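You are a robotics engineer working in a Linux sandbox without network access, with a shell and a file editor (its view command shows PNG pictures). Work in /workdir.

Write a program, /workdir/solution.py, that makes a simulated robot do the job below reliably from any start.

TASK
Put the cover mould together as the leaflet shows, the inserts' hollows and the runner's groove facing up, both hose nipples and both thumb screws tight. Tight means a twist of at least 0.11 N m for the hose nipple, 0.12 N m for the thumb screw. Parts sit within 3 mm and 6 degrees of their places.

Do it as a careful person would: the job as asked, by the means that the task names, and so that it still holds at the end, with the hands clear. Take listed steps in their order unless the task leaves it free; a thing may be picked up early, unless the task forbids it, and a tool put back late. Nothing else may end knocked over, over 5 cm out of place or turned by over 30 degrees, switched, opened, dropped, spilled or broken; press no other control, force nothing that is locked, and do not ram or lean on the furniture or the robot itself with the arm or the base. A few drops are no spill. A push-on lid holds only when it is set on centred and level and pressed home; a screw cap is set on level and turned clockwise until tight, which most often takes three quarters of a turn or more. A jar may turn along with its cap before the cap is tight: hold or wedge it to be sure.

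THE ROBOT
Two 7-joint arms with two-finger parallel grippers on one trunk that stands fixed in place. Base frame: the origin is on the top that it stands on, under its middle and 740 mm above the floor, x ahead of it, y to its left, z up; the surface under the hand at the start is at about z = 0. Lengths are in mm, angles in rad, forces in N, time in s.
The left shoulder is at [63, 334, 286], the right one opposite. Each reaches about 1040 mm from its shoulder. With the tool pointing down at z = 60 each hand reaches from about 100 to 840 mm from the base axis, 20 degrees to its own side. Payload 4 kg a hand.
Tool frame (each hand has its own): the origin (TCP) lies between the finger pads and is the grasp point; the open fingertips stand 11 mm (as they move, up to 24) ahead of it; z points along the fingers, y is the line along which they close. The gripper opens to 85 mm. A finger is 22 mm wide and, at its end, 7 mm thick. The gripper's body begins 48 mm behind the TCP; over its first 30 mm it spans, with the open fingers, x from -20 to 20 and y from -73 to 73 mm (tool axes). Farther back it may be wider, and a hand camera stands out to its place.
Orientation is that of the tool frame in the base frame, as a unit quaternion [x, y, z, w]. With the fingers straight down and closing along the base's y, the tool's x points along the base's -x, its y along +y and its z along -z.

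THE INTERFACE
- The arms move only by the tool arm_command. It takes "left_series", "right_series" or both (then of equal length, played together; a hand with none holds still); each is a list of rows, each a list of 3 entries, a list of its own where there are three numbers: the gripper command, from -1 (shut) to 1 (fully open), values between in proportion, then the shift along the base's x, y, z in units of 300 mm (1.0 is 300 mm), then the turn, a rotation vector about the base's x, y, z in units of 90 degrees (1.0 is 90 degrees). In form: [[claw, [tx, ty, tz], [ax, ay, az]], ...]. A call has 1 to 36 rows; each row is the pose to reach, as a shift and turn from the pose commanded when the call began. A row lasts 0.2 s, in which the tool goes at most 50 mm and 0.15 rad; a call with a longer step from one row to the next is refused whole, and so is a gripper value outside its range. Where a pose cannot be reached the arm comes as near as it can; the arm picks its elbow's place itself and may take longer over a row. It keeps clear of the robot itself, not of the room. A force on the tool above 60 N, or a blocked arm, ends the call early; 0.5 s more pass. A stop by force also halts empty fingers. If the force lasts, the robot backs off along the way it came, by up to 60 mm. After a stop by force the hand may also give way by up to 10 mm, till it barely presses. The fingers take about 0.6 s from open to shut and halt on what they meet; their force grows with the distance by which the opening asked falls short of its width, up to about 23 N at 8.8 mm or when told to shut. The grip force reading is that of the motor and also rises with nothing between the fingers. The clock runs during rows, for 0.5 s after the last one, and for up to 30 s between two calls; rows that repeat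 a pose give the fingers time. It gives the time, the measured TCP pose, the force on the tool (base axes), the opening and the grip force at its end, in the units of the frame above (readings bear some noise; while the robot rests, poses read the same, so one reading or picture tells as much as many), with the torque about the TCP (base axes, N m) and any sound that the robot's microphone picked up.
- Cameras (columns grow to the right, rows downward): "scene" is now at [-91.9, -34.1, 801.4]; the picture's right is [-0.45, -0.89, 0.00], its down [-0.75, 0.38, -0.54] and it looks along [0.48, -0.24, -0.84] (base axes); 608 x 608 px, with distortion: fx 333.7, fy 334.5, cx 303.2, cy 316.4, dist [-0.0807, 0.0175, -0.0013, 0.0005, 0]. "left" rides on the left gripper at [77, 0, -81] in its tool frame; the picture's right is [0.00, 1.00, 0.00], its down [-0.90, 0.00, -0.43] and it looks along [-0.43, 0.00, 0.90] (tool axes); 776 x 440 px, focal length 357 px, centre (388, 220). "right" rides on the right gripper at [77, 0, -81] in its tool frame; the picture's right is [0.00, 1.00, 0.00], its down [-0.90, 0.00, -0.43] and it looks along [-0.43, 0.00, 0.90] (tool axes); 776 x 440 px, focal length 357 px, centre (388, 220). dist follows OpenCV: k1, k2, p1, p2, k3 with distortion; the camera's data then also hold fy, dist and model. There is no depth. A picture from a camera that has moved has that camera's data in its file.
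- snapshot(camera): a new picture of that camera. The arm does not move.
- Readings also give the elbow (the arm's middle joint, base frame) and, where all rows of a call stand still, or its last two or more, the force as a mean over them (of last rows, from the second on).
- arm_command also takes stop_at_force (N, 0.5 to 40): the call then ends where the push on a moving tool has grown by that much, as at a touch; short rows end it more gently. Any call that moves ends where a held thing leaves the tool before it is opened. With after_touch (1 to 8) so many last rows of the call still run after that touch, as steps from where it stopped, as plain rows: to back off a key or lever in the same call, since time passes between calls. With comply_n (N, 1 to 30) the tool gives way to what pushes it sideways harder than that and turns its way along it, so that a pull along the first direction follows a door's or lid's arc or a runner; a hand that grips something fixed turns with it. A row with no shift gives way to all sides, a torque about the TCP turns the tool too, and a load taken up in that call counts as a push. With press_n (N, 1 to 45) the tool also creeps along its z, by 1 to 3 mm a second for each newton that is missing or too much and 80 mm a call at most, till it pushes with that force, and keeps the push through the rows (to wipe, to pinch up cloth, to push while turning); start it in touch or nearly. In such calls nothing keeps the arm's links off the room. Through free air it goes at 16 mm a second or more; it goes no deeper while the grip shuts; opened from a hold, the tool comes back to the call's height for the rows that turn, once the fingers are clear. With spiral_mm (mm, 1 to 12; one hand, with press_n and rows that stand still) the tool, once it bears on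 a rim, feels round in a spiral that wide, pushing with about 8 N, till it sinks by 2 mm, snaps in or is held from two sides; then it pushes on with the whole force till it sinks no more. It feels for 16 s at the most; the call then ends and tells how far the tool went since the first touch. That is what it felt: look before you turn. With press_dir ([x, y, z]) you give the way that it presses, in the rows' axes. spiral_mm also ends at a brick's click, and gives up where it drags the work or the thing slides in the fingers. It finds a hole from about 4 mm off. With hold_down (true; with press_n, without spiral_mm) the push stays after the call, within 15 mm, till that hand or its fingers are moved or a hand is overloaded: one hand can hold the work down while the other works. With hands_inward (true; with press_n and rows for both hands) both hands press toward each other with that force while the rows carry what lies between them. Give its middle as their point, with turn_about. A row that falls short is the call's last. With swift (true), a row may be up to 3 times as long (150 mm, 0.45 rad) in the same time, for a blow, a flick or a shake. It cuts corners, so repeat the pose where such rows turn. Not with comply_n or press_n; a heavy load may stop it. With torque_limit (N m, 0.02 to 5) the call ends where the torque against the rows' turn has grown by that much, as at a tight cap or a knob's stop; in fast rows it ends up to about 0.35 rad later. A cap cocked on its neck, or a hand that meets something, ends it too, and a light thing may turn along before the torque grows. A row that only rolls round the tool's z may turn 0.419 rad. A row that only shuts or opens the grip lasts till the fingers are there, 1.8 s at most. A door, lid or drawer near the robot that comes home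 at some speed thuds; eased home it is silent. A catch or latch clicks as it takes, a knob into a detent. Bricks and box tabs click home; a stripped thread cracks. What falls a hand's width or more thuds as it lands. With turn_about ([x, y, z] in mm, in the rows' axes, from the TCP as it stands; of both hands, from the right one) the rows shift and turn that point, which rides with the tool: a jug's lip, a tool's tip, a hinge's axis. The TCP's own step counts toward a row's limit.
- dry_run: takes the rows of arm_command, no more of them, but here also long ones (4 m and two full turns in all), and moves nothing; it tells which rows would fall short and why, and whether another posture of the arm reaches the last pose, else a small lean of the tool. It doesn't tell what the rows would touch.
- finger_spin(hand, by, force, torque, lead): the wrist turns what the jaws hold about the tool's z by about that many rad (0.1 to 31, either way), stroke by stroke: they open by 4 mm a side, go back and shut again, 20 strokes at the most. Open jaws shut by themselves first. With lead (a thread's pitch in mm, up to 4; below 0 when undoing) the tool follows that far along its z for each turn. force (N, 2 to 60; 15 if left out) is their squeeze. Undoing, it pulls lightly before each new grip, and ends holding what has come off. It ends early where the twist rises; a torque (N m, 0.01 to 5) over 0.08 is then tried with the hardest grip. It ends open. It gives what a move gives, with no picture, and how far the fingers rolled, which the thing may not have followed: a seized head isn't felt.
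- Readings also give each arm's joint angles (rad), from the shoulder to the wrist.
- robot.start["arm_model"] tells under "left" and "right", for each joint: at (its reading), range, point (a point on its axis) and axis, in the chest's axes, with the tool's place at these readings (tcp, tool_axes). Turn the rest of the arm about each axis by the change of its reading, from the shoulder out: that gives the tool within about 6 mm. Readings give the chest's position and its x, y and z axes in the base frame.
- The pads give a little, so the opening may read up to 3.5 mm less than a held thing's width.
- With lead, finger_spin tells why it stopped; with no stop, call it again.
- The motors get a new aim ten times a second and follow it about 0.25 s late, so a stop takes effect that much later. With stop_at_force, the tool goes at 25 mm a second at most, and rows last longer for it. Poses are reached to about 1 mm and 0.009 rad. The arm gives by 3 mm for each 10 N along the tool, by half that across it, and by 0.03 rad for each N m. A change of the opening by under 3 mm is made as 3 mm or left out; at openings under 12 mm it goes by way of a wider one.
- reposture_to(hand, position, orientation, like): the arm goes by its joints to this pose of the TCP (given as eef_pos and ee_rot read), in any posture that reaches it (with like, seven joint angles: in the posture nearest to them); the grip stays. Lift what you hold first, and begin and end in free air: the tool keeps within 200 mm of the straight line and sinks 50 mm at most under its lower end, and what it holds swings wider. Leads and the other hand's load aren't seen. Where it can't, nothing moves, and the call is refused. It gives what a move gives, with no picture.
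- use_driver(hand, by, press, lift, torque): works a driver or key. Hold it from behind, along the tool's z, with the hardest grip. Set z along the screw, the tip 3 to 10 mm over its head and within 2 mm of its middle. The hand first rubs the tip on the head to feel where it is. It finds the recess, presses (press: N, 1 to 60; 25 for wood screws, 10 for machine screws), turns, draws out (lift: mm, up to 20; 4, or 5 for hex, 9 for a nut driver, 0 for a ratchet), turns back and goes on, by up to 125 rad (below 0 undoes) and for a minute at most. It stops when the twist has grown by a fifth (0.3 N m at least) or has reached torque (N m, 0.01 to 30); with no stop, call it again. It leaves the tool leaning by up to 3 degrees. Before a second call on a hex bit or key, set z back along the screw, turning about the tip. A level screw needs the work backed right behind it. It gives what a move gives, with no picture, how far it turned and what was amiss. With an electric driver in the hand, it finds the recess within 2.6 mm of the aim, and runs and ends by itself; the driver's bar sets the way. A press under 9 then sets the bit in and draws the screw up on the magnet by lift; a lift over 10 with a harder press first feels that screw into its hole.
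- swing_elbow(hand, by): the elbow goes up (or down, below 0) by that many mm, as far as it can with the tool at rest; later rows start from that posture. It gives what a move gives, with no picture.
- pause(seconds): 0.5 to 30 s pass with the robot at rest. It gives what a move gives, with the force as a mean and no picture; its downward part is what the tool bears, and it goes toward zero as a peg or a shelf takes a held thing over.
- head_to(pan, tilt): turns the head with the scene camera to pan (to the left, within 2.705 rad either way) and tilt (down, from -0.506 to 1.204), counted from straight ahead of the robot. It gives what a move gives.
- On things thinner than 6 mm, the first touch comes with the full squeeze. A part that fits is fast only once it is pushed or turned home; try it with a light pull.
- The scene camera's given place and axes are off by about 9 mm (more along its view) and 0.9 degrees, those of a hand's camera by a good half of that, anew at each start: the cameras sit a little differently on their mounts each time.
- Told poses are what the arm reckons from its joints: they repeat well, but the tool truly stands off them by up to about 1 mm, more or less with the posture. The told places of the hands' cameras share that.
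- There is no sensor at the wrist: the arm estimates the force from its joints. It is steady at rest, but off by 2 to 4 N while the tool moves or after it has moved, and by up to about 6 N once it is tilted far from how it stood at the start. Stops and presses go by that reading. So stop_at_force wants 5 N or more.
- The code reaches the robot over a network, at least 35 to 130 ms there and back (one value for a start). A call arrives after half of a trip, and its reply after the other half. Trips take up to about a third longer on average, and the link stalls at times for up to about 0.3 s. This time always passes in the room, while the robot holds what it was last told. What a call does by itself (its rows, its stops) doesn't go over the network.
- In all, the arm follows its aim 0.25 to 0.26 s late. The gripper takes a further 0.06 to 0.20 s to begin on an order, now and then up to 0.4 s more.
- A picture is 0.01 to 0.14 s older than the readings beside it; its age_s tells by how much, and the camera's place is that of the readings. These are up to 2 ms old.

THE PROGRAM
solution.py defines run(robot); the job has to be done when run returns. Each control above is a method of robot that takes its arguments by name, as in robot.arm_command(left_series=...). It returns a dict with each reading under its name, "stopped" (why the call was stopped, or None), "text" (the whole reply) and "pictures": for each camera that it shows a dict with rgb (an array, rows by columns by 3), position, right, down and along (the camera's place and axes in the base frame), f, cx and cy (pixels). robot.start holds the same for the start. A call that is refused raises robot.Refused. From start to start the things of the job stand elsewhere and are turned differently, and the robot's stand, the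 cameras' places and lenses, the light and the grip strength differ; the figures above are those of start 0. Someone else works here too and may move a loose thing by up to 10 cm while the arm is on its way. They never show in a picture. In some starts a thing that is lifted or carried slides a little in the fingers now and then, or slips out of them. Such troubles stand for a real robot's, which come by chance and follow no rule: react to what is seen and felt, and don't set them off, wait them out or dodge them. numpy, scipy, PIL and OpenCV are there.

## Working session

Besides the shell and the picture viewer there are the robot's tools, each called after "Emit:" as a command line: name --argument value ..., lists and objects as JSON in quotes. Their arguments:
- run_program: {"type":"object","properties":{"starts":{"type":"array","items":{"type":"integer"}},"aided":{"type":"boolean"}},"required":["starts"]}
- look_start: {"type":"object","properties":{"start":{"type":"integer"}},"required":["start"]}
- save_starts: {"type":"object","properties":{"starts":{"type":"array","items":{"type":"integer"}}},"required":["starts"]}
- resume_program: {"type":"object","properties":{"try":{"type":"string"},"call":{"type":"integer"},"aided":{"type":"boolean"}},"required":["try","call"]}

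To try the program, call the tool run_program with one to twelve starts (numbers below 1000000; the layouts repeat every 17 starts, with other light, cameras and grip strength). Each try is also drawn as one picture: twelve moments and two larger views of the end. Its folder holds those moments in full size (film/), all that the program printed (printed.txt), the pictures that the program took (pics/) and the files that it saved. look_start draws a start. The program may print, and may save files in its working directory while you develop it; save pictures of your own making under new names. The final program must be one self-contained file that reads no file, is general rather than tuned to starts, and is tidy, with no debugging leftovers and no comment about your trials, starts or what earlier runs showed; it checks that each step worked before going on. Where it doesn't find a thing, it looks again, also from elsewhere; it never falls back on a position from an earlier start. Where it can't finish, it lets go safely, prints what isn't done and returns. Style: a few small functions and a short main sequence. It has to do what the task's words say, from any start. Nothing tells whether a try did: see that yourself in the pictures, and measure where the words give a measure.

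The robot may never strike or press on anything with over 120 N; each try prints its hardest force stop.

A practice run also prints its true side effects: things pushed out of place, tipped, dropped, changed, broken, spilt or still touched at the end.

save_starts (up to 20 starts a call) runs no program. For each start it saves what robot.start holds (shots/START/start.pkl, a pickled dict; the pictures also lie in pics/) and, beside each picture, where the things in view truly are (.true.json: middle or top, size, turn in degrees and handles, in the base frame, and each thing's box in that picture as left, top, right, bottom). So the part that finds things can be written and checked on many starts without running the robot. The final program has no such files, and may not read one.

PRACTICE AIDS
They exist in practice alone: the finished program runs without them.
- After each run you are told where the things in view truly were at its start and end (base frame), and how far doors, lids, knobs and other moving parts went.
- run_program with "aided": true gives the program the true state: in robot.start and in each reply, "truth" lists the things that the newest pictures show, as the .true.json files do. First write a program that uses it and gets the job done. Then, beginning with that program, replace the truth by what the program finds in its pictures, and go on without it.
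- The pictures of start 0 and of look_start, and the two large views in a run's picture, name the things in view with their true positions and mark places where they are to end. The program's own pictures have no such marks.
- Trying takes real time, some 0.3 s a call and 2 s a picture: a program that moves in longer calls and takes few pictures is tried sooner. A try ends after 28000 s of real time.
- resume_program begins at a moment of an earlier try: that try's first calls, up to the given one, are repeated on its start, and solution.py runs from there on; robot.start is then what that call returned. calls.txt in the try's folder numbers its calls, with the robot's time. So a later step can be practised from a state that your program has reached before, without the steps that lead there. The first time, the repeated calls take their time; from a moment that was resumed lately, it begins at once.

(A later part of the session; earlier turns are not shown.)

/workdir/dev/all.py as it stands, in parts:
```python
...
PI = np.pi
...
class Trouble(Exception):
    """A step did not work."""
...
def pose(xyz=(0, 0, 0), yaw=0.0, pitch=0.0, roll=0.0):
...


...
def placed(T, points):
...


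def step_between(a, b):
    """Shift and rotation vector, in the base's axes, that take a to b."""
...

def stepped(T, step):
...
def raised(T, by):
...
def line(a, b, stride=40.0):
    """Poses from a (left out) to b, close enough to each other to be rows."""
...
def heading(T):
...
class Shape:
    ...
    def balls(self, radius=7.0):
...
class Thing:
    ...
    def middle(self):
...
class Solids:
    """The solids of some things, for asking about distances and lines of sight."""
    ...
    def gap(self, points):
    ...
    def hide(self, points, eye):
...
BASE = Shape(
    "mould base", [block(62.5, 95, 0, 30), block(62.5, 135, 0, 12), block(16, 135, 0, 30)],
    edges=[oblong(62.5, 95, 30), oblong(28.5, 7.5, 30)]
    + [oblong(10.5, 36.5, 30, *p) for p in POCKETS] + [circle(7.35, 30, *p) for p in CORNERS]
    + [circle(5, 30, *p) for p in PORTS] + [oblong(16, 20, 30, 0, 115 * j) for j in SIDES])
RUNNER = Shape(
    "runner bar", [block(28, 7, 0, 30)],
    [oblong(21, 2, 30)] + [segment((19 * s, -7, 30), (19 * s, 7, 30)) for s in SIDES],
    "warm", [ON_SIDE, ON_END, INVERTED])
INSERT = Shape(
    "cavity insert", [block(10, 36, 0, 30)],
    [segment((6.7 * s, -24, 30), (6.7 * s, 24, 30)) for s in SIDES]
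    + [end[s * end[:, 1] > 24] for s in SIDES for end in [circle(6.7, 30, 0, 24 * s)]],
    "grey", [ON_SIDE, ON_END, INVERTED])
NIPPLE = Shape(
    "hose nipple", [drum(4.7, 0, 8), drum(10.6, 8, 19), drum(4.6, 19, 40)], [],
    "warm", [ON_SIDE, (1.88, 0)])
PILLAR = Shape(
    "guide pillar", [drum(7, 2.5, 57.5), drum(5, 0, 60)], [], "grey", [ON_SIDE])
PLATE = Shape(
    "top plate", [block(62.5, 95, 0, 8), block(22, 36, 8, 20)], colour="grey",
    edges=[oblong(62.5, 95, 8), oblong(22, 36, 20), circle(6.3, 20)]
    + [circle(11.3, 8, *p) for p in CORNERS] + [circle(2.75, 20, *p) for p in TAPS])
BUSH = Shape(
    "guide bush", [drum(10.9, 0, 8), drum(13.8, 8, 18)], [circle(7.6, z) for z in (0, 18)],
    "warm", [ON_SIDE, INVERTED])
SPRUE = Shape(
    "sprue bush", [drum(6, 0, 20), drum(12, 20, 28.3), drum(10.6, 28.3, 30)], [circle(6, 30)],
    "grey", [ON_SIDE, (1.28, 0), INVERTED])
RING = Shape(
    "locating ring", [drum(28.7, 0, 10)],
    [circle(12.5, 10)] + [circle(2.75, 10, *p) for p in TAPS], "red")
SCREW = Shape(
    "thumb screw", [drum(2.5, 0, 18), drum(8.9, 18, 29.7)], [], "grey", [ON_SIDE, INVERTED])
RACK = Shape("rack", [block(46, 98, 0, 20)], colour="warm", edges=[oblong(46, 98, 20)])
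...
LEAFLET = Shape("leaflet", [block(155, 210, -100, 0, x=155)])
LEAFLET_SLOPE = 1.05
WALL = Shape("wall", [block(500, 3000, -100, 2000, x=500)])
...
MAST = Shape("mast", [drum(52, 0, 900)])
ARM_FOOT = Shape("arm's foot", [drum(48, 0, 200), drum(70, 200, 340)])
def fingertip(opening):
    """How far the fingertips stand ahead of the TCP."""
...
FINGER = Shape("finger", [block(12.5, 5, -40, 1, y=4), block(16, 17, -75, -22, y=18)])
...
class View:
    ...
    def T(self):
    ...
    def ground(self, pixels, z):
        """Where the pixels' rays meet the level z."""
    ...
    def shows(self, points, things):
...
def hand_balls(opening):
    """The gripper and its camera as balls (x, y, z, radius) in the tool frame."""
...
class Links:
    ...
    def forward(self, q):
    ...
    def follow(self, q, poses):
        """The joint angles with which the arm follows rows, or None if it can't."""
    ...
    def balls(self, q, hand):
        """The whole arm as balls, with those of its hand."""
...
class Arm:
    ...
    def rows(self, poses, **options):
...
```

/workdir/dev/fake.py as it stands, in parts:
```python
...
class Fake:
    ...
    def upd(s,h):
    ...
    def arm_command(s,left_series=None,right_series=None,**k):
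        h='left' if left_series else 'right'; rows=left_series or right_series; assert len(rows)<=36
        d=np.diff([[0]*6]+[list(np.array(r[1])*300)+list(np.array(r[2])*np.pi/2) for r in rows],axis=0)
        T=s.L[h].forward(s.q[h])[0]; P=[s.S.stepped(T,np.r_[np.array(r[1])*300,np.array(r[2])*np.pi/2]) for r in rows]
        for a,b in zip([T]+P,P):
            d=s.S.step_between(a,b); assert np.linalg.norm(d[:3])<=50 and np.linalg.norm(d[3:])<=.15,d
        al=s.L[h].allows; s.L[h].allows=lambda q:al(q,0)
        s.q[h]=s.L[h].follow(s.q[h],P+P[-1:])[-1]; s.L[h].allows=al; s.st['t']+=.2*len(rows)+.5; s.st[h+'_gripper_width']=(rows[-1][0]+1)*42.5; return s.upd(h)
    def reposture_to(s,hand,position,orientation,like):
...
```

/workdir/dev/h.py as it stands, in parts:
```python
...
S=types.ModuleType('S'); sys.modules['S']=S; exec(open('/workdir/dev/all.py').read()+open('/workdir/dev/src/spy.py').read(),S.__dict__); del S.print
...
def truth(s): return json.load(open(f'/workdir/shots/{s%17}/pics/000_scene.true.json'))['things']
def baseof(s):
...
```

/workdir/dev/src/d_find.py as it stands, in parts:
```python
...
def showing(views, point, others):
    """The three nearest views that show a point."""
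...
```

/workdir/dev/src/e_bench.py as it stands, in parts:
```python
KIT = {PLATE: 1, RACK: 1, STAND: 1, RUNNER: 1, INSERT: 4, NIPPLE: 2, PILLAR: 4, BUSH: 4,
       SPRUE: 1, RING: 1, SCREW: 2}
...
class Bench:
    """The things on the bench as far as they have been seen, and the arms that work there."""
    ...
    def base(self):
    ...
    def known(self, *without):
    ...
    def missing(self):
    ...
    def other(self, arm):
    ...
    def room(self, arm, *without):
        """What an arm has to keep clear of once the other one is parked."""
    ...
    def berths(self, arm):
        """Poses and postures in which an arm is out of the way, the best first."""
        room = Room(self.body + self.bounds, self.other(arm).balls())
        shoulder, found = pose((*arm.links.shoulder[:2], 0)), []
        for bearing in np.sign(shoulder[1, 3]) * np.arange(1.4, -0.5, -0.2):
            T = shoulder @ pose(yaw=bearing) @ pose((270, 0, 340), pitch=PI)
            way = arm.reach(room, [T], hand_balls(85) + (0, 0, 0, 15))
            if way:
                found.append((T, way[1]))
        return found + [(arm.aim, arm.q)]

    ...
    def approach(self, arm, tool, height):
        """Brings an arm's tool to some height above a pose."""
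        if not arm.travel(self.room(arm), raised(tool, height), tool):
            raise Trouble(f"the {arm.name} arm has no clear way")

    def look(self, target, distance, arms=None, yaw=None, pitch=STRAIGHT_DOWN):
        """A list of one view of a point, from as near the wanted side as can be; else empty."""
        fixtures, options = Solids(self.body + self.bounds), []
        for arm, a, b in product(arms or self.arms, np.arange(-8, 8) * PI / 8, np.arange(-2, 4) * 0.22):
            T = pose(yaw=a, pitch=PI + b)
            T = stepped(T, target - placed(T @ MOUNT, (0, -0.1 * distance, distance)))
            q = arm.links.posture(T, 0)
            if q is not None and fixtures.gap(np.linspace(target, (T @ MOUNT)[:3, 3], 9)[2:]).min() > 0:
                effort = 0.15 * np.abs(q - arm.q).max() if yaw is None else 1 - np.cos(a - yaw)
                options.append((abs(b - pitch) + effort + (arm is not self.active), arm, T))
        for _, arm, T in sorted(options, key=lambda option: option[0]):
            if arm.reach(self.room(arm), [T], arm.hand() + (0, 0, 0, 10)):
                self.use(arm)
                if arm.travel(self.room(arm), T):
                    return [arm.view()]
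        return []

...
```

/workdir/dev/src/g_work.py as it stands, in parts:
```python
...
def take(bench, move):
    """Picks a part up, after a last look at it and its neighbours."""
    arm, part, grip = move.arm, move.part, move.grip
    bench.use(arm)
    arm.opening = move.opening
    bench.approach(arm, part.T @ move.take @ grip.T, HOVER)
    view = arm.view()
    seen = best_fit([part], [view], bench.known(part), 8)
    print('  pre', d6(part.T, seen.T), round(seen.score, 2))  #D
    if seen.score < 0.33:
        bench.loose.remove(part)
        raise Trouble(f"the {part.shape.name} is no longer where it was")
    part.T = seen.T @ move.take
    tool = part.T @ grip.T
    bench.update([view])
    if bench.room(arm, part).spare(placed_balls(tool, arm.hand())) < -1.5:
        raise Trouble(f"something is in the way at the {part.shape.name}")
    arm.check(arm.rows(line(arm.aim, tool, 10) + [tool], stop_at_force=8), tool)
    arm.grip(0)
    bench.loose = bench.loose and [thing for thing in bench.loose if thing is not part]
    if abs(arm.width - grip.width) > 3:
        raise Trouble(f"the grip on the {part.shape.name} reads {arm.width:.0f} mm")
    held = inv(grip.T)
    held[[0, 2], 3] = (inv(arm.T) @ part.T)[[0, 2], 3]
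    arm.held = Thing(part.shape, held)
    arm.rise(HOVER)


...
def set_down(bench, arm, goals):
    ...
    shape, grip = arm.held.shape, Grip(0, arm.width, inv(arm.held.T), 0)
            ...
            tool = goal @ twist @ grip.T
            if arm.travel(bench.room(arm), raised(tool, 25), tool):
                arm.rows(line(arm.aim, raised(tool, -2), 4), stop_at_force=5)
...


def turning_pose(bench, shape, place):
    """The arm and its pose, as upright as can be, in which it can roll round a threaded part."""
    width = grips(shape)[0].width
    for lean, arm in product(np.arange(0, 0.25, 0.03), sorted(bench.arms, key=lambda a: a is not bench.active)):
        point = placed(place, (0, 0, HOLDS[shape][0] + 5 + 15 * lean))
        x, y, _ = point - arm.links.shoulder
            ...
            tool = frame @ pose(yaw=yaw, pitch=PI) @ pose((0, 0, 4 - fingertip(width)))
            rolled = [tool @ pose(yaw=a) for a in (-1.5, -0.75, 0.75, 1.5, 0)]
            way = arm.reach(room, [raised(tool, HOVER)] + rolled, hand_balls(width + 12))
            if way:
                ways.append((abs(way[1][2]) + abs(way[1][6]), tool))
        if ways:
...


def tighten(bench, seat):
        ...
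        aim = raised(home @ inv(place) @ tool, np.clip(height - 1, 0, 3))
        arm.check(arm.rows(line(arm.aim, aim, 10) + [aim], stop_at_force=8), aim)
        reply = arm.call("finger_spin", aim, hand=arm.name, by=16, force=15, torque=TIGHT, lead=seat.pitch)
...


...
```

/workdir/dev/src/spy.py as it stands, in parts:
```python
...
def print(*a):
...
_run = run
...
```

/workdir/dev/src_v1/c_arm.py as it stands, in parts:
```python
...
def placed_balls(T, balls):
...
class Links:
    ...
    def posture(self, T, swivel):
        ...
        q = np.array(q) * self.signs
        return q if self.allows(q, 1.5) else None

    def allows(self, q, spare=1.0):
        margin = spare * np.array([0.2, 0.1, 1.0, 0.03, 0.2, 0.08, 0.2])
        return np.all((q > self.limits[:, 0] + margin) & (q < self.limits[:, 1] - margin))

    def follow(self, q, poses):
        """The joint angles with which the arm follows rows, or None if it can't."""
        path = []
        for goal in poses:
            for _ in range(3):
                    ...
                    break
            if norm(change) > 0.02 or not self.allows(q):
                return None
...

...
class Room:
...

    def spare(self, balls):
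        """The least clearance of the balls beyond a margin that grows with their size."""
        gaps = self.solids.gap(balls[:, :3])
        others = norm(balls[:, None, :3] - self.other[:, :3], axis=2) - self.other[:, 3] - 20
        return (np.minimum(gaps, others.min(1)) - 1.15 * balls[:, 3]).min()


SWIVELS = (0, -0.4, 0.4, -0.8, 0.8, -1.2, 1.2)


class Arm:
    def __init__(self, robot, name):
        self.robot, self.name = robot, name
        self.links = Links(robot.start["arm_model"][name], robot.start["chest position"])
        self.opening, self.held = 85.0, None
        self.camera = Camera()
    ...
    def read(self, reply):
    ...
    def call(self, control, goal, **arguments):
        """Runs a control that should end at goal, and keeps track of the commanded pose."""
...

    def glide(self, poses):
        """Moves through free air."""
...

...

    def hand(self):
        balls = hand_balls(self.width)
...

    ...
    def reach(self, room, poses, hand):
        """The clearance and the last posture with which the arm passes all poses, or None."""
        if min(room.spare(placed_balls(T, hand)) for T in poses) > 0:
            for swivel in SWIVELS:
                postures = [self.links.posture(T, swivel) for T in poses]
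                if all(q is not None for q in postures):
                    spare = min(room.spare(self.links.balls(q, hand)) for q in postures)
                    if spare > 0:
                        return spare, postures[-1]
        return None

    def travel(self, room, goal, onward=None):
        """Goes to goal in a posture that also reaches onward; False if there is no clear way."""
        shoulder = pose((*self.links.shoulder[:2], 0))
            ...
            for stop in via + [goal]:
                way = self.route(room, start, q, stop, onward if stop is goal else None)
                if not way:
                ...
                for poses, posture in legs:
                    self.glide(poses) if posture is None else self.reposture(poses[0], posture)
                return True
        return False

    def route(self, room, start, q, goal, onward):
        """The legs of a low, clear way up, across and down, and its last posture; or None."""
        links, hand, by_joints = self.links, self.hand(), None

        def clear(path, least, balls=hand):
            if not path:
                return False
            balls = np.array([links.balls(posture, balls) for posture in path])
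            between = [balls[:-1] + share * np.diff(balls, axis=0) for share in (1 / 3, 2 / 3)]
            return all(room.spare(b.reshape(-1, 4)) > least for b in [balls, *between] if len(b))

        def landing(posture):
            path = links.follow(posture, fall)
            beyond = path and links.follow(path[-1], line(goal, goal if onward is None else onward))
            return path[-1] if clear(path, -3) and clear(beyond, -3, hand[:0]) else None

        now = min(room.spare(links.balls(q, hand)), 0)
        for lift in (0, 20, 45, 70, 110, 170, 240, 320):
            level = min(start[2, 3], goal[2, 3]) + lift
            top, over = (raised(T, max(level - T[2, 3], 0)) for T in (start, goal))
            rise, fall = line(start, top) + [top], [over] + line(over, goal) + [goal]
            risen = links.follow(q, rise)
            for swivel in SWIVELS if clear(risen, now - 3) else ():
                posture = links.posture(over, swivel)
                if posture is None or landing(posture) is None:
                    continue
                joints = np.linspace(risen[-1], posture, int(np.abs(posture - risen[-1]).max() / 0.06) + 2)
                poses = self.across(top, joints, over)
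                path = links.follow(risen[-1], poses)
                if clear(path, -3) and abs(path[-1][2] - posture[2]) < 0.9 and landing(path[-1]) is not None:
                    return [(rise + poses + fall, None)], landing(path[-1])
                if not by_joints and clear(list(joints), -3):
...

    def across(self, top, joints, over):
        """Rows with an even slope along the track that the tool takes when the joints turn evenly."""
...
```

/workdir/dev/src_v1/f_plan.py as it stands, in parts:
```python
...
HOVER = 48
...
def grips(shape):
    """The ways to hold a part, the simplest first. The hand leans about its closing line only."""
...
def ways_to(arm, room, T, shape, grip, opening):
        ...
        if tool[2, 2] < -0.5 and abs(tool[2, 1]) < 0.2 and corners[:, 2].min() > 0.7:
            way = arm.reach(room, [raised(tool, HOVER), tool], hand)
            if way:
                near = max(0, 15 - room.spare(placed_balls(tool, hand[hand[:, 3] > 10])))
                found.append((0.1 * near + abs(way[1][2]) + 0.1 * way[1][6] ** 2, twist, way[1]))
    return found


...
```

```bash
cd /workdir/runs; grep -v '^   ?' 009_start18/log.txt | awk '/== guide pillar/{f=1} f' | grep -v '^  host\|^  pre' | head -75 | cut -c1-190
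```

```text
== guide pillar right [ 309.77 -313.47 34. ] lean 0.00 w 14 # 481
  hand (([-0.27, 0.48, 0 , 0 , 0 , 0 ]), 0.77) (([ 0.11, 0.37, 0.24, 0 , 1.33, 0 ]), 0.87) 14.1 [(([ 0.2 , -0.65, -0.6 ]), 0)]
  seat [-0.11 -0.39 0 ] 0.91 [([254.0, -98.0, 42.0], 0.0, 0)]
== guide pillar right [ 309.8 -263.42 34. ] lean 0.00 w 14 # 493
  hand (([-0.2 , 0.32, 0 , 0 , 0 , -0.01]), 0.83) (([0.01, 0.31, 0.15, 0 , 0.97, 0 ]), 0.96) 14.1 [(([0.23, 0.67, 0.3 ]), 0)]
  seat [-0.01 0.35 0 ] 0.89 [([254.0, 58.0, 42.0], -105.0, 0)]
== guide pillar right [ 309.81 -213.18 34. ] lean 0.00 w 14 # 505
  hand (([-0.76, 0.38, 0 , 0 , 0 , 0 ]), 0.84) (([ 0.13, 0.46, -0.48, 0 , 0.83, 0 ]), 0.9) 14.1 [(([ 0.12, 0.16, -0.6 ]), 1)]
  seat [ 0.66 -0.19 0 ] 0.88 [([346.0, -98.0, 42.0], 0.0, 0)]
== guide pillar right [ 309.75 -363.51 34. ] lean 0.00 w 14 # 517
  hand (([-0.53, 0.41, 0 , 0 , 0 , 0 ]), 0.76) (([-0.22, 0.21, 0.42, 0 , 1.54, 0 ]), 0.86) 14.1 [(([ 0.75, 0.42, -0.6 ]), 0)]
  seat [0.42 0.15 0 ] 0.84 [([346.0, 58.0, 42.0], 90.0, 0)]
== top plate right [459.33 3.64 10. ] lean 0.00 w 44 # 531
  hand (([ 0.14, 0.45, 0 , 0 , 0 , -0.22]), 0.83) (([ 0.26, 0.35, -0.25, 0 , 0.13, 0 ]), 0.87) 44.0 [(([-0.02, -0.07, 0.3 ]), 1)]
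  seat [-0.47 0.27 0.19] 0.92 [([299.0, -19.0, 52.0], -90.0, 0)]
== guide bush right [ 380.37 -311.58 9. ] lean 0.00 w 27.6 # 543
  hand (([-0.11, 0.61, 0 , 0 , 0 , 0 ]), 0.78) (([-1.6 , 0.46, 1.37, 0 , -2.15, 0 ]), 0.72) 27.3 [(([-0.6 , -0.34, 0.1 ]), 0)]
  seat [ 2.26 1.02 0 ] 0.62 [([253.0, -99.0, 43.0], -163.0, 6)]
== guide bush right [ 555.81 -326.12 9. ] lean 0.00 w 27.6 # 555
  hand (([-0.26, 0.37, 0 , 0 , 0 , 0 ]), 0.63) (([-2.3 , 0.15, 1.99, 0 , -2.49, 0 ]), 0.66) 27.5 [(([ 0.23, 0.88, -0.2 ]), 0)]
   #565 arm_command {'press_n': 15, 'spiral_mm': 2.5} 5.9s [' [2.7, 2.1, -30.9]', 'SANK']
  seat [-0.16 -0.6 0 ] 0.94 [([253.0, 58.0, 51.0], -81.0, 0)]
== guide bush right [ 54.41 -99.59 9. ] lean 0.30 w 27.6 # 568
  hand (([ 0.16, 0.51, 0 , 0 , 0 , -0.63]), 0.65) (([-3.11, 0.16, 4.39, 0 , -3.03, 0 ]), 0.71) 27.5 [(([-0.03, -0.19, -0.1 ]), 0)]
  seat [-2.46 3.26 0 ] 0.67 [([346.0, -99.0, 42.0], -6.0, 6)]
TROUBLE the guide bush doesn't sit in its place [345.1 -96.6 114.8] 35.6 # 580
  found guide bush [194.94 88.55 13.8 ] [-0.53 -0.85 0 ] 0.5 []
== guide bush right [ 144.92 -308.63 9. ] lean 0.60 w 27.6 # 588
  hand (([-0.47, 0.57, 0 , 0 , 0 , -0.43]), 0.71) (([-5.68, 0.09, 6.6 , 0 , -1.38, 0 ]), 0.63) 27.5 [(([27.81, -0.98, 42.53]), 6), (([-0.94, 0.25, 0.41]), 0)]
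   #598 arm_command {'press_n': 15, 'spiral_mm': 2.5} 16.8s [' [1.3, -1.2, -0.5]']
   #599 arm_command {'press_n': 15, 'spiral_mm': 2.5} 7.1s [' [-1.7, 5.0, 0.8]', 'SANK']
  hand (([-1.39, 0.64, 0 , 0 , 0 , 3.55]), 0.6) (([-6.46, -0.31, 6.34, 0 , -0.51, 0 ]), 0.68) 27.3 [(([27.26, -0.32, 42.04]), 3), (([-1.48, 0.61, 1.14]), 2)]
  hand (([-1.31, 0.61, 0 , 0 , 0 , 3.7 ]), 0.6) (([-5.98, -0.27, 5.72, 0 , -0.19, 0 ]), 0.69) 27.3 [(([26.3 , 1.87, 41.66]), 3), (([-1.74, 0.69, 1.48]), 1)]
   #606 arm_command {'press_n': 15, 'spiral_mm': 2.5} 16.8s [' [2.1, 0.1, 0.0]']
   #607 arm_command {'press_n': 15, 'spiral_mm': 2.5} 16.8s [' [-3.4, 2.0, -0.1]']
MISS [-0.4 4.92 -3.46 0 0.01 -0.01] [ 1.05 0.59 -0.16 1.99 0.77 1. 0.65]
TROUBLE the right hand fell short [338.9 -86.2 114.8] 27.3 # 608
   #610 arm_command {'stop_at_force': 5} 2.4s ["the force on the tool changed by as much as was asked; the commanded pose now lies on the row's line, as far along as the tool got"]
  found guide bush [439.61 -23.26 9. ] [0 0 1.] 0.55 [([439.0, -23.0, 9.0], 136.0, 0)]
== guide bush right [439.61 -23.26 9. ] lean 0.00 w 27.6 # 624
  hand (([-0.01, 0.67, 0 , 0 , 0 , -0.01]), 0.71) (([-0.24, 0.54, -0.01, 0 , 1.7 , 0 ]), 0.7) 27.5 [(([-0.23, -0.39, 42.2 ]), 0), (([-0.25, -0.59, 0.2 ]), 0)]
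   #634 arm_command {'press_n': 15, 'spiral_mm': 2.5} 16.8s [' [-0.1, 1.9, -0.3]']
   #635 arm_command {'press_n': 15, 'spiral_mm': 2.5} 16.8s [' [-2.1, -3.8, -1.0]']
MISS [-5.15 -0.08 -3.3 0 0.02 0.02] [ 0.27 0.49 -0.56 2.03 0.37 0.73 1.05]
TROUBLE the right hand fell short [340.6 -98.4 114.1] 27.3 # 636
   #638 arm_command {'stop_at_force': 5} 2.2s ["the force on the tool changed by as much as was asked; the commanded pose now lies on the row's line, as far along as the tool got"]
  found guide bush [440.76 -19.94 9. ] [0 0 1.] 0.77 [([440.0, -20.0, 9.0], 147.0, 0)]
== guide bush right [440.76 -19.94 9. ] lean 0.00 w 27.6 # 654
  hand (([ 0.26, 0.59, 0 , 0 , 0 , 0 ]), 0.77) (([-1.31, 0.46, 1.5 , 0 , -1.75, 0 ]), 0.76) 27.3 [(([-0.63, -1.36, 51.11]), 6), (([-0.28, -0.25, 0.1 ]), 0)]
   #664 arm_command {'press_n': 15, 'spiral_mm': 2.5} 4.5s [' [-2.4, -0.8, -20.2]', 'SANK']
   #665 arm_command {'press_n': 15, 'spiral_mm': 2.5} 17.0s [' [-0.3, -2.7, -0.8]']
MISS [-5.86 -2.42 -4.9 -0.02 0.01 -0.02] [ 0.03 0.64 -0.95 2.03 0.7 0.87 0.69]
TROUBLE the right hand fell short [ 339.9 -100.7 111.4] 27.3 # 666
  found guide bush [440.42 -20.13 9. ] [0 0 1.] 0.75 [([440.0, -20.0, 9.0], 149.0, 0)]
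== guide bush right [440.42 -20.13 9. ] lean 0.00 w 27.6 # 682
  hand (([ 0.15, 0.67, 0 , 0 , 0 , -0.01]), 0.77) (([-1.77, 0.37, 1.87, 0 , -2.12, 0 ]), 0.78) 27.3 [(([-1.33, 0.27, 50.8 ]), 6), (([ 0.02, -0.28, -0.2 ]), 0)]
   #692 arm_command {'press_n': 15, 'spiral_mm': 2.5} 16.8s [' [-1.4, 1.4, 0.0]']
   #693 arm_command {'press_n': 15, 'spiral_mm': 2.5} 16.8s [' [1.9, -4.9, -1.1]']
MISS [-1.59 -5.33 -3.2 -0.01 0.01 0.01] [ 0.08 0.58 -0.84 2.03 0.61 0.82 0.82]
TROUBLE the right hand fell short [ 343.9 -103.3 113.3] 27.3 # 694
NOT DONE guide bush
== guide bush right [194.94 88.55 13.8 ] lean 1.00 w 27.6 # 694
TROUBLE the guide bush is no longer where it was [182.5 69.5 78.6] 41.1 # 696
  found guide bush [ 408.07 -141.45 9. ] [ 0 0 -1.] 0.73 [([408.0, -141.0, 9.0], 21.0, 180)]
TROUBLE the guide bush can't be taken to its place as it lies [441.9 -24. 155.9] 85.1 # 712
TROUBLE the guide bush can't be taken to its place as it lies [440.2 -28. 155.6] 85.1 # 722
TROUBLE the guide bush can't be taken to its place as it lies [438.4 -32.5 156. ] 85.1 # 730
TROUBLE the guide bush can't be taken to its place as it lies [436.2 -36.8 155.8] 85.1 # 738
NOT DONE guide bush
== sprue bush right [ 126.53 -157.62 15. ] lean 0.20 w 24 # 738
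  hand (([ 0.15, 0.44, 0 , 0 , 0 , -0.73]), 0.68) (([-1.54, 0.27, 1.78, 0 , -0.85, 0 ]), 0.72) 23.5 [(([ 0.38, -0.33, -0.28]), 0)]
  seat [-0.34 0.01 0 ] 0.79 [([300.0, -19.0, 57.0], -170.0, 0)]
== locating ring right [ 482.79 -317.74 5. ] lean 0.00 w 57.4 # 750
  hand (([-0.77, 0.32, 0 , 0 , 0 , -0.9 ]), 0.75) (([-0.09, 0.3 , -0.96, 0 , 0.3 , 0 ]), 0.89) 57.2 [(([-0.24, 0.5 , -0.3 ]), 0)]
  seat [ 0.35 0.26 -0.5 ] 0.88 [([301.0, -19.0, 67.0], -90.0, 0)]
```

```bash
cd /workdir/runs; grep -B3 -A1 "TROUBLE the arm was blocked" 009_start*/log.txt | cut -c1-230 | head -24; for s in 10 19 24; do grep -m3 -B1 -A1 "^MISS" 009_start$s/log.txt | cut -c1-200; done
```

```text
009_start24/log.txt-TROUBLE the right arm has no clear way [ 300.1 -140.6 105.5] 30.0 # 219
009_start24/log.txt-   #221 arm_command {} 2.1s ['the right upper arm leant on something, up to 55 N', 'hardest press of base, trunk or arm so far: 51 N', 'stops so far: 1', 'the arm was blocked (upper arm on something outside)']
009_start24/log.txt-MISS [ -5.9 6.85 -18.73 0.01 0 0.03] [-0.17 0.56 -1.19 2.18 0.7 0.86 0.15]
009_start24/log.txt:TROUBLE the arm was blocked (upper arm on something outside) [ 294.2 -133.7 134.7] 38.0 # 221
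009_start24/log.txt-   #222 arm_command {} 1.0s ['hardest press of base, trunk or arm so far: 51 N', 'stops so far: 1']
009_start24/log.txt-   #223 arm_command {} 1.3s ['the right upper arm leant on something, up to 56 N', 'hardest press of base, trunk or arm so far: 53 N', 'stops so far: 2', 'the arm was blocked (upper arm on something outside)']
009_start24/log.txt-MISS [ -4.83 6.1 -15.53 0.01 0 0.02] [-0.24 0.51 -1.29 2.13 0.6 0.94 0.23]
009_start24/log.txt:TROUBLE the arm was blocked (upper arm on something outside) [ 289.4 -127.6 167.2] 46.0 # 223
009_start24/log.txt-   #224 arm_command {} 0.9s ['the right upper arm leant on something, up to 13 N', 'hardest press of base, trunk or arm so far: 53 N', 'stops so far: 2']
009_start24/log.txt-   #225 arm_command {} 1.8s ['the right upper arm leant on something, up to 80 N', 'hardest press of base, trunk or arm so far: 76 N', 'stops so far: 3', 'the arm was blocked (upper arm on something outside)']
009_start24/log.txt-MISS [ -5.67 4.6 -41.05 0 0.01 0.02] [-0.22 0.46 -1.24 2.12 0.52 0.93 0.34]
009_start24/log.txt:TROUBLE the arm was blocked (upper arm on something outside) [ 283.6 -123. 174.2] 54.0 # 225
009_start24/log.txt-   #226 arm_command {} 1.0s ['hardest press of base, trunk or arm so far: 76 N', 'stops so far: 3']
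009_start24/log.txt-   #227 arm_command {} 2.1s ['the right upper arm leant on something, up to 55 N', 'hardest press of base, trunk or arm so far: 76 N', 'stops so far: 4', 'the arm was blocked (upper arm on something outside)']
009_start24/log.txt-MISS [ -4.8 4.2 -12.1 0.01 0 0.03] [-0.28 0.35 -1.27 2.06 0.36 1. 0.5 ]
009_start24/log.txt:TROUBLE the arm was blocked (upper arm on something outside) [ 278.8 -118.8 210.1] 61.9 # 227
009_start24/log.txt-NOT DONE hose nipple
   #598 arm_command {} 0.9s ['right hand out of reach, approached as far as the arm can: row 2 (row 2: joint 6, 7 at its end (1 is at the shoulder); short by 8.0 mm and 0.0 rad)']
MISS [ -0.01 -0.55 -24.05 0 0 0 ] [ 1.51 0.61 1.23 0.74 -0.66 2.05 -3.06]
TROUBLE the right hand fell short [299. 100.6 461.9] 85.1 # 598
--
   #600 arm_command {} 0.7s ['right hand out of reach, approached as far as the arm can: row 1 (row 1: joint 6, 7 at its end (1 is at the shoulder); short by 13.0 mm and 0.0 rad)']
MISS [ 0.2 -1.45 -45.05 0 0 0 ] [ 1.5 0.61 1.23 0.74 -0.66 2.06 -3.06]
TROUBLE the right hand fell short [299.2 99.1 464.9] 85.1 # 600
   #602 arm_command {} 0.7s ['right hand out of reach, approached as far as the arm can: row 1 (row 1: joint 6, 7 at its end (1 is at the shoulder); short by 13.0 mm and 0.0 rad)']
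MISS [ -0.25 -0.12 -45.07 0.01 -0.01 0 ] [ 1.51 0.6 1.23 0.74 -0.66 2.05 -3.06]
TROUBLE the right hand fell short [298.9 99. 467.8] 85.1 # 602
   #500 arm_command {} 1.0s ['right hand out of reach, approached as far as the arm can: row 2 (row 2: joint 6, 7 at its end (1 is at the shoulder); short by 9.0 mm and 0.0 rad)']
MISS [ -0.3 -0.33 -25.58 0 0 0 ] [ 1.5 0.61 1.23 0.74 -0.67 2.05 -3.06]
TROUBLE the right hand fell short [300.2 100.6 462.3] 85.2 # 500
--
   #502 arm_command {} 0.8s ['right hand out of reach, approached as far as the arm can: row 1 (row 1: joint 6, 7 at its end (1 is at the shoulder); short by 13.0 mm and 0.0 rad)']
MISS [ 0.27 -0.87 -45.18 0.01 -0.01 0 ] [ 1.5 0.6 1.23 0.75 -0.67 2.05 -3.06]
TROUBLE the right hand fell short [300.5 99.7 465.2] 85.2 # 502
   #504 arm_command {} 0.8s ['right hand out of reach, approached as far as the arm can: row 1 (row 1: joint 6, 7 at its end (1 is at the shoulder); short by 13.0 mm and 0.0 rad)']
MISS [ 0.18 -1.6 -44.87 0 0 0 ] [ 1.5 0.6 1.23 0.73 -0.67 2.06 -3.06]
TROUBLE the right hand fell short [300.7 98.1 468.3] 85.2 # 504
   #221 arm_command {} 2.1s ['the right upper arm leant on something, up to 55 N', 'hardest press of base, trunk or arm so far: 51 N', 'stops so far: 1', 'the arm was blocked (upper arm on something o
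MISS [ -5.9 6.85 -18.73 0.01 0 0.03] [-0.17 0.56 -1.19 2.18 0.7 0.86 0.15]
TROUBLE the arm was blocked (upper arm on something outside) [ 294.2 -133.7 134.7] 38.0 # 221
--
   #223 arm_command {} 1.3s ['the right upper arm leant on something, up to 56 N', 'hardest press of base, trunk or arm so far: 53 N', 'stops so far: 2', 'the arm was blocked (upper arm on something o
MISS [ -4.83 6.1 -15.53 0.01 0 0.02] [-0.24 0.51 -1.29 2.13 0.6 0.94 0.23]
TROUBLE the arm was blocked (upper arm on something outside) [ 289.4 -127.6 167.2] 46.0 # 223
--
   #225 arm_command {} 1.8s ['the right upper arm leant on something, up to 80 N', 'hardest press of base, trunk or arm so far: 76 N', 'stops so far: 3', 'the arm was blocked (upper arm on something o
MISS [ -5.67 4.6 -41.05 0 0.01 0.02] [-0.22 0.46 -1.24 2.12 0.52 0.93 0.34]
TROUBLE the arm was blocked (upper arm on something outside) [ 283.6 -123. 174.2] 54.0 # 225
```

```bash
cd /workdir/runs; for s in 24 10 18; do grep -h "turning\|finger_spin\|spun\|height" 009_start$s/log.txt | sed "s/{'hand[^}]*}//; s/the twist at the wrist rose to the torque asked for/TWIST/" | cut -c1-130 | head -22; done
```

```text
  turning right lean 0.00
  turning right lean 0.00
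  height 3.3 0.56 []
   #242 finger_spin  62.8s ['hardest press of base, trunk or arm so far: 76 N', 'stops so far: 4', 'fingers rolled: 16.005', 'stro
  spun [-0.03 -0.26 -3.05] [ 1.45 0.81 0.64 1.7 -0.63 0.84 -2.9 ]
  turning right lean 0.00
  height 3.3 0.49 []
   #435 finger_spin  61.4s ['fingers rolled: 16.005', 'strokes: 6']
  spun [-0.03 -0.23 -2.83] [ 1.28 0.59 0.83 2.33 -0.89 0.56 -2.5 ]
  height 0.9 0.48 []
   #441 finger_spin  26.0s ['fingers rolled: 2.758', 'strokes: 4', 'stopped: TWIST']
  spun [ 0.24 0.34 -0.32] [ 1.16 0.54 0.65 2.32 -0.73 0.48 -1.62]
  height 0.4 0.54 []
  turning right lean 0.00
  height 3.1 0.57 []
   #462 finger_spin  61.9s ['fingers rolled: 16.005', 'strokes: 6']
  spun [ 0.79 -0.01 -2.99] [ 1.47 0.81 0.66 1.7 -0.63 0.84 -2.9 ]
  turning right lean 0.00
  height 3.4 0.56 []
   #439 finger_spin  61.9s ['fingers rolled: 16.005', 'strokes: 6']
  spun [ 0.86 -0.46 -2.25] [ 1.28 0.6 0.86 2.33 -0.92 0.57 -2.46]
  height 1.0 0.55 []
   #445 finger_spin  16.9s ['fingers rolled: 2.531', 'strokes: 3', 'stopped: TWIST']
  spun [ 0.16 0.29 -0.44] [ 1.07 0.52 0.55 2.32 -0.64 0.45 -1.26]
  height 0.5 0.50 []
  turning right lean 0.00
  height 9.6 0.82 []
```

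```bash
cd /workdir/dev; sed -n 205,222p ../runs/009_start24/calls.txt | cut -c1-120; grep -v '^   ?' ../runs/009_start24/log.txt | grep -B7 -m1 "# 219" | cut -c1-150; python3 - <<'E'
from h import *
b=Bench(Fake(7,S)); R=b.arms[0]; L=R.links
qe=np.array([1.28,.6,.86,2.33,-.91,.57,-2.48]); T=L.forward(qe)[0]; print(T[:3,3],heading(T))
L.allows=lambda *a:True
for a in (-1,-2,-2.8,-3.5,-4.5): print(a,L.follow(qe,[T@pose(yaw=x) for x in np.linspace(0,a,40)])[-1])
E
```

```text
205 470.2 s arm_command
206 470.3 s snapshot
207 476.1 s arm_command
208 476.2 s snapshot
209 483.8 s arm_command
210 483.9 s snapshot
211 486.8 s arm_command
212 488.0 s arm_command
213 489.2 s arm_command
214 491.7 s arm_command
215 491.8 s snapshot
216 493.4 s arm_command
217 495.8 s arm_command
218 497.2 s arm_command
219 498.4 s arm_command
220 499.8 s arm_command
221 501.9 s arm_command
222 502.9 s arm_command
NOT DONE cavity insert
== hose nipple right [ 163.7 -100.26 20. ] lean 0.00 w 21.2 # 208
  pre [ 1.28 -0.29 0 0 0 0 ] 0.56
  hand (([ 0.12, 0.38, 0 , 0 , 0 , 0 ]), 0.66) (([-3.51, 0.45, 4.37, 0 , 6.51, 0 ]), 0.76) 22.0 []
  host [ 0.57 -0.42 -0.07] 0.99 213
  pressed {} [ 0.16 0.69 0.2 0 0.16 0.12] [ 2. -0.9 7.6] 22.0
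  turning right lean 0.00
TROUBLE the right arm has no clear way [ 300.1 -140.6 105.5] 30.0 # 219
[ 304.11 -142.82   55.68] -2.782107756627814
-1 [ 1.09  0.52  0.58  2.32 -0.69  0.45 -1.72]
-2 [ 0.89  0.48  0.31  2.32 -0.39  0.37 -1.03]
-2.8 [ 0.73  0.48  0.1   2.31 -0.12  0.34 -0.51]
-3.5 [ 0.59  0.48 -0.08  2.31  0.13  0.34 -0.06]
-4.5 [ 0.39  0.51 -0.34  2.3   0.47  0.38  0.59]
```

```bash
cd /workdir/dev; cat > sim.py <<'E'
"""logic/planner test: kinematic robot, perfect perception. sim.py seed... (seed>=100: parts shuffled, >=200: toppled too)"""
from h import *
import builtins, traceback
SH={s.name:s for s in KIT}
def world(seed):
    s=seed%17; rng=np.random.default_rng(seed); base=baseof(s); B=base.T
    W=[Thing(RACK,B@pose((-15.5,-268,0)))]
    bounds=[Thing(WALL,B@pose((0,-417,0),yaw=-PI/2)),Thing(WALL,pose((0,1300,0),yaw=PI/2)),Thing(WALL,B@pose((436,0,0))),Thing(LEAFLET,B@pose((237,0,0),pitch=-LEAFLET_SLOPE))]
    for t in truth(s):
        if t['name'] in SH and (seed<100 or t['name'] in('top plate','guide pillar')):
            sh=SH[t['name']]; W.append(Thing(sh,pose(t['centre'],np.radians(t['yaw']+90))@pose(-sh.middle)))
    body=[Thing(MAST,pose()),Thing(ARM_FOOT,pose((63,334,0))),Thing(ARM_FOOT,pose((63,-334,0)))]
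    for sh in KIT:
        while sum(t.shape is sh for t in W)<KIT[sh]:
            y=rng.uniform(-40,395) if sh in(RUNNER,INSERT) else rng.uniform(-395,40)
            rest=sh.rests[rng.integers(len(sh.rests)) if seed>=200 and rng.random()<.5 else 0]
            t=Thing(sh,B@pose((rng.uniform(-260,260),y,0),rng.uniform(0,7))@rest)
            if t.middle[0]>0 and Solids(W+[base]+bounds+body).gap(placed(t.T,sh.hull[:,:3])).min()>12: W.append(t)
    return base,bounds,W,body
class SimRobot(Fake):
    def __init__(s,seed):
        super().__init__(seed%17,S); s.base,s.bounds,s.W,s.body=world(seed); s.held={}; s.worst=99; s.sw=0
    def T(s,h): return s.L[h].forward(s.q[h])[0]
    def head_to(s,**k): pass
    def after(s,h):
        if h in s.held: t,rel,w=s.held[h]; t.T=s.T(h)@rel; s.st[h+'_gripper_width']=w
        b=s.L[h].balls(s.q[h],hand_balls(s.st[h+'_gripper_width'])); s.worst=min(s.worst,(Solids(s.bounds).gap(b[:,:3])-b[:,3])[b[:,3]>10].min()); s.sw=max(s.sw,abs(s.q[h][2]))
        return s.upd(h)
    def reposture_to(s,hand,**k): super().reposture_to(hand,**k); return s.after(hand)
    def finger_spin(s,hand,**k):
        T=s.T(hand); t=min(s.W,key=lambda t:norm(t.middle-placed(T,(0,0,20)))+99*(t.shape not in(NIPPLE,SCREW))); z=22 if t.shape is NIPPLE else 54
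        t.T[2,3]=max(z,t.T[2,3]-2.5); al=s.L[hand].allows; s.L[hand].allows=lambda *a:True; s.q[hand]=s.L[hand].follow(s.q[hand],[T@pose(yaw=a) for a in np.linspace(0,2.82,20)])[-1]; s.L[hand].allows=al; s.st['t']+=60
        return dict(s.after(hand),stopped='twist' if t.T[2,3]==z else None,text='fingers rolled: 1.0',**{'fingers rolled':1.})
    def arm_command(s,left_series=None,right_series=None,**k):
        h='left' if left_series else 'right'; rows=left_series or right_series; w0=s.st[h+'_gripper_width']
        if 'press_n' in k and h in s.held:
            t=s.held[h][0]; z={RUNNER:12,INSERT:12,NIPPLE:26,PILLAR:12,PLATE:42,BUSH:42,SPRUE:42,RING:62,SCREW:58}[t.shape]; rows=[[-1,[0,0,(z-t.T[2,3])/300],[0,0,0]]]
        super().arm_command(**{h+'_series':rows}); T=s.T(h)
        if rows[-1][0]==-1 and h not in s.held and w0>5:
            p=placed(T,[(0,0,18)]); t=min(s.W,key=lambda t:Solids([t]).gap(p)[0]+norm(t.middle-p)/10); l=placed(inv(T)@t.T,t.shape.hull[:,:3])
            s.held[h]=(t,inv(T)@t.T,44 if t.shape is PLATE else np.ptp(l[:,1]))
        if rows[-1][0]>-1: s.held.pop(h,None)
        return s.after(h)
class SimView(View):
    def __init__(s,arm):
        s.camera,s.f,s.centre,s.tool,s.size=arm.camera,357,np.array([388.,220]),arm.T,np.array([776,440]); o=arm.width
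        s.fingers=[Thing(FINGER,s.tool@pose(yaw=a)@pose((0,o/2,fingertip(o)))) for a in(0,PI)]; s.mat=None
    @property
    def colours(s):
        if s.mat is None:
            px=np.dstack(np.meshgrid(*(np.arange(1.5,n,4) for n in s.size))); fl=s.ground(px.reshape(-1,2),.5)
            m=~Solids(RB.W+RB.bounds+RB.body+[RB.base]+s.fingers).hide(fl,s.eye)&(fl[:,0]>-60); s.mat=np.kron(m.reshape(px.shape[:2]),np.ones((4,4),bool))
        return dict(mat=s.mat)
def sfit(thing,views,others,free=(),*a,**k):
    t=min([t for t in RB.W+[RB.base] if t.shape is thing.shape],key=lambda t:norm(t.middle-thing.middle))
    if norm(t.middle-thing.middle)>10 or not views or t.T[:3,2]@thing.T[:3,2]<.99: return Thing(thing.shape,thing.T)
    return Thing(t.shape,stepped(thing.T,t.middle-thing.middle),.9,100)
S.fit=sfit; S.slid=lambda t,v,o,s:sfit(t,v,o); S.Arm.view=lambda a:SimView(a)
S.find_base=lambda v:Thing(BASE,RB.base.T) if v.shows(placed(RB.base.T,[(0,135,31),(0,-135,31)]),[]).all() else None
def notice(b,views,shapes):
    for t in RB.W:
        if t.shape in shapes and t.shape in b.missing() and all(k.shape is not t.shape or norm(k.middle-t.middle)>8 for k in b.known()) and showing(views,t.middle,b.bounds+b.body) and t not in [h[0] for h in RB.held.values()]: b.loose.append(Thing(t.shape,t.T.copy(),.9,100))
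S.Bench.notice=notice
V='-v' in sys.argv
for seed in [int(a) for a in sys.argv[1:] if a[0]!='-']:
    RB=SimRobot(seed); log=[]; S.print=lambda *a:(log.append(' '.join(map(str,a))),V and str(a[0])[0]!=' ' and builtins.print(*a)); t0=time.time()
    try: S._run(RB)
    except Exception: log.append('TROUBLE '+traceback.format_exc()[-500:])
    print(seed,'t %d'%RB.st['t'],'cpu %d'%(time.time()-t0),'rep',RB.nrep,'left',sum(' left ' in l for l in log if l[:2]=='=='),'wall %d'%RB.worst,'swivel %.1f'%RB.sw,[l[:150] if 'File' not in l else l for l in log if l[0] not in ' =' and not l.startswith(('calib','missing []'))][:3],flush=True)
E
sed -i 's/s.L\[h\].allows=lambda q:al(q,0)/s.L[h].allows=lambda q,*a:al(q,0)/' fake.py
export OMP_NUM_THREADS=1; timeout 100 python3 sim.py 2 -v | head -12
```

```text
(no output)
```

```bash
cd /workdir/dev; python3 - <<'E'
p='src/c_arm.py'; s=open(p).read()
s=s.replace('''        return q if self.allows(q, 1.5) else None

    def allows(self, q, spare=1.0):
        margin = spare * np.array([0.2, 0.1, 1.0, 0.03, 0.2, 0.08, 0.2])
        return np.all((q > self.limits[:, 0] + margin) & (q < self.limits[:, 1] - margin))
''','''        return None if self.excess(q, 1.5).any() else q

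    def excess(self, q, spare=1.0):
        """How far each joint stands in the margin at the ends of its range."""
        margin = spare * np.array([0.2, 0.1, 1.0, 0.03, 0.2, 0.08, 0.2])
        return np.abs(q - q.clip(self.limits[:, 0] + margin, self.limits[:, 1] - margin))
''')
s=s.replace('''        path = []
        for goal in poses:''','''        path, allowed = [], 1.5 * self.excess(q)
        for goal in poses:''')
s=s.replace("if norm(change) > 0.02 or not self.allows(q):","if norm(change) > 0.02 or (self.excess(q) > allowed).any():")
a=s.index('    def spare(self'); b=s.index('SWIVELS =')
s=s[:a]+'''    def spare(self, balls):
        """The clearance of each ball beyond a margin that grows with its size."""
        gaps = self.solids.gap(balls[..., :3])
        others = norm(balls[..., None, :3] - self.other[:, :3], axis=-1) - self.other[:, 3] - 20
        return np.minimum(gaps, others.min(-1)) - 1.15 * balls[..., 3]

    def lets_pass(self, balls):
        """Whether moving balls keep clear; those that start too near may not get any nearer."""
        balls = np.array(balls)
        thirds = np.linspace(balls[:-1], balls[1:], 3, endpoint=False, axis=1)
        spare = self.spare(np.concatenate([*thirds, balls[-1:]]))
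        return (spare > np.maximum.accumulate(spare).clip(None, 0) - 3).all() and spare[-1].min() > -3


'''+s[b:]
s=s.replace("if min(room.spare(placed_balls(T, hand)) for T in poses) > 0:","if all(room.spare(placed_balls(T, hand)).min() > 0 for T in poses[::-1]):")
s=s.replace('''                if all(q is not None for q in postures):
                    spare = min(room.spare(self.links.balls(q, hand)) for q in postures)
                    if spare > 0:
                        return spare, postures[-1]
''','''                if all(q is not None for q in postures) and all(
                        room.spare(self.links.balls(q, hand[:0])).min() > 0 for q in postures):
                    return postures[-1]
''').replace("The clearance and the last posture with which","The last posture with which")
a=s.index('    def route('); b=s.index('    def across(')
s=s[:a]+'''    def route(self, room, start, q, goal, onward):
        """The legs of a low, clear way up, across and down, and its last posture; or None."""
        links, hand = self.links, self.hand()

        def clear(path, balls=hand):
            return bool(path) and room.lets_pass([links.balls(posture, balls) for posture in path])

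        def landing(posture):
            path = links.follow(posture, fall)
            beyond = path and links.follow(path[-1], [goal] + line(goal, onward))
            return path[-1:] if clear(path) and clear(beyond, hand[:0]) else []

        for lift in (0, 20, 45, 70, 110, 170, 240, 320):
            level = min(start[2, 3], goal[2, 3]) + lift
            top, over = (raised(T, max(level - T[2, 3], 0)) for T in (start, goal))
            rise, fall = [start] + line(start, top), [over] + line(over, goal) + [goal]
            risen = links.follow(q, rise)
            for swivel in SWIVELS if risen else ():
                posture = links.posture(over, swivel)
                if posture is None or not landing(posture):
                    continue
                joints = np.linspace(risen[-1], posture, int(np.abs(posture - risen[-1]).max() / 0.06) + 2)
                poses = self.across(top, joints, over)
                path = links.follow(risen[-1], poses)
                if path and abs(path[-1][2] - posture[2]) < 0.45 and landing(path[-1]) and clear(risen + path):
                    return [(rise + [top] + poses + fall, None)], landing(path[-1])[0]
                if clear(risen + list(joints)):
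                    return [(rise, None), ([over], posture), (fall, None)], landing(posture)[0]
        return None

'''+s[b:]
s=s.replace('''way = self.route(room, start, q, stop, onward if stop is goal else None)''','''way = self.route(room, start, q, stop, raised(stop, -below * (stop is goal)))''')
s=s.replace('''    def travel(self, room, goal, onward=None):
        """Goes to goal in a posture that also reaches onward; False if there is no clear way."""''','''    def travel(self, room, goal, below=0.0):
        """Goes to goal in a posture that also reaches some way below; False if there is no clear way."""''')
a=s.index('    def glide('); b=s.index('    def hand(')
s=s[:a]+'''    def glide(self, poses, **options):
        """Moves through free air."""
        for i in range(0, len(poses), 36):
            self.check(self.rows(poses[i:i + 36], **options), poses[:i + 36][-1])

    def reposture(self, T, q):
        self.check(self.call(
            "reposture_to", T, hand=self.name, position=T[:3, 3].tolist(), like=q.tolist(),
            orientation=Rotation.from_matrix(T[:3, :3]).as_quat().tolist()), T)

    def check(self, reply, goal):
        miss = step_between(goal, self.T)
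        if reply["stopped"] or norm(miss[:3]) > 12 or norm(miss[3:]) > 0.08:
            print('MISS', miss, self.q)  #D
            raise Trouble(reply["stopped"] or f"the {self.name} hand fell short")

'''+s[b:]
s=s.replace('''else self.reposture(poses[0], posture)
''','''else self.reposture(poses[0], posture)
                if np.abs(q - self.q).max() > 0.15: print('  posture off', q, self.q)  #D
''')
open(p,'w').write(s)

p='src/e_bench.py'; s=open(p).read()
s=s.replace('''            way = arm.reach(room, [T], hand_balls(85) + (0, 0, 0, 15))
            if way:
                found.append((T, way[1]))''','''            q = arm.reach(room, [T], hand_balls(85) + (0, 0, 0, 15))
            if q is not None:
                found.append((T, q))''')
s=s.replace("if arm.reach(self.room(arm), [T], arm.hand() + (0, 0, 0, 10)):","if arm.reach(rooms[arm], [T], arm.hand() + (0, 0, 0, 10)) is not None:")
s=s.replace("        for _, arm, T in sorted(options","        rooms = {arm: self.room(arm) for arm in self.arms}\n        for _, arm, T in sorted(options")
s=s.replace("raised(tool, height), tool):","raised(tool, height), height):")
open(p,'w').write(s)
p='src/f_plan.py'; s=open(p).read()
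s=s.replace('''            way = arm.reach(room, [raised(tool, HOVER), tool], hand)
            if way:
                near = max(0, 15 - room.spare(placed_balls(tool, hand[hand[:, 3] > 10])))
                found.append((0.1 * near + abs(way[1][2]) + 0.1 * way[1][6] ** 2, twist, way[1]))''','''            q = arm.reach(room, [raised(tool, HOVER), tool], hand)
            if q is not None:
                near = max(0, 15 - room.spare(placed_balls(tool, hand[hand[:, 3] > 10])).min())
                found.append((0.1 * near + abs(q[2]) + 0.1 * q[6] ** 2, twist, q))''')
open(p,'w').write(s)
p='src/g_work.py'; s=open(p).read()
s=s.replace("arm.hand())) < -1.5","arm.hand())).min() < -2")
s=s.replace("raised(tool, 25), tool)","raised(tool, 25), 25)")
s=s.replace("arm.check(arm.rows(line(arm.aim, tool, 10) + [tool], stop_at_force=8), tool)","arm.glide(line(arm.aim, tool, 10) + [tool], stop_at_force=8)")
s=s.replace("arm.check(arm.rows(line(arm.aim, aim, 10) + [aim], stop_at_force=8), aim)","arm.glide(line(arm.aim, aim, 10) + [aim], stop_at_force=8)")
s=s.replace('''            way = arm.reach(room, [raised(tool, HOVER)] + rolled, hand_balls(width + 12))
            if way:
                ways.append((abs(way[1][2]) + abs(way[1][6]), tool))''','''            q = arm.reach(room, [raised(tool, HOVER), tool], hand)
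            path = q is not None and arm.links.follow(q, stroke)
            if path and room.lets_pass([arm.links.balls(posture, hand) for posture in path]):
                ways.append((abs(q[2]) + abs(q[6] + path[-1][6]), tool))''')
s=s.replace("rolled = [tool @ pose(yaw=a) for a in (-1.5, -0.75, 0.75, 1.5, 0)]","stroke = [tool @ pose(yaw=a) for a in np.arange(-0.4, 3.3, 0.2)]")
s=s.replace("    width = grips(shape)[0].width\n","    width = grips(shape)[0].width\n    hand = hand_balls(width + 12)\n")
open(p,'w').write(s)
for p in ('fake.py','sim.py'):
    s=open(p).read()
    s=s.replace("al=s.L[h].allows; s.L[h].allows=lambda q,*a:al(q,0)","al=s.L[h].excess; s.L[h].excess=lambda q,*a:al(q,0)").replace("s.L[h].allows=al","s.L[h].excess=al")
    s=s.replace("al=s.L[hand].allows; s.L[hand].allows=lambda *a:True;","al=s.L[hand].excess; s.L[hand].excess=lambda q:0*q;").replace("s.L[hand].allows=al","s.L[hand].excess=al")
    open(p,'w').write(s)
E
sh build.sh; export OMP_NUM_THREADS=1; (timeout 150 python3 -u sim.py 2 -v | head -12 & timeout 150 python3 -u sim.py 0 -v | head -4; wait)
```

```text
calib right 5 [ 300. -220.    0.] 0.0 0.9 [0. 0. 0. 0. 0. 0.]
missing [] [] # 0
== runner bar right [456.  59.  15.] lean 0.00 w 14 # 0
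== cavity insert right [461. -51.  15.] lean 0.20 w 20 # 0Traceback (most recent call last):
  File "/workdir/dev/sim.py", line 69, in <module>
    print(seed,'t %d'%RB.st['t'],'cpu %d'%(time.time()-t0),'rep',RB.nrep,'left',sum(' left ' in l for l in log if l[:2]=='=='),'wall %d'%RB.worst,'swivel %.1f'%RB.sw,[l[:150] if 'File' not in l else l for l in log if l[0] not in ' =' and not l.startswith(('calib','missing []'))][:3],flush=True)
    ~~~~~^^^^^^^^^^^^^^^^^^^^^^^^^^^^^^^^^^^^^^^^^^^^^^^^^^^^^^^^^^^^^^^^^^^^^^^^^^^^^^^^^^^^^^^^^^^^^^^^^^^^^^^^^^^^^^^^^^^^^^^^^^^^^^^^^^^^^^^^^^^^^^^^^^^^^^^^^^^^^^^^^^^^^^^^^^^^^^^^^^^^^^^^^^^^^^^^^^^^^^^^^^^^^^^^^^^^^^^^^^^^^^^^^^^^^^^^^^^^^^^^^^^^^^^^^^^^^^^^^^^^^^^^^^^^^^^^^^^^^^^^^^^^^^
BrokenPipeError: [Errno 32] Broken pipe
```

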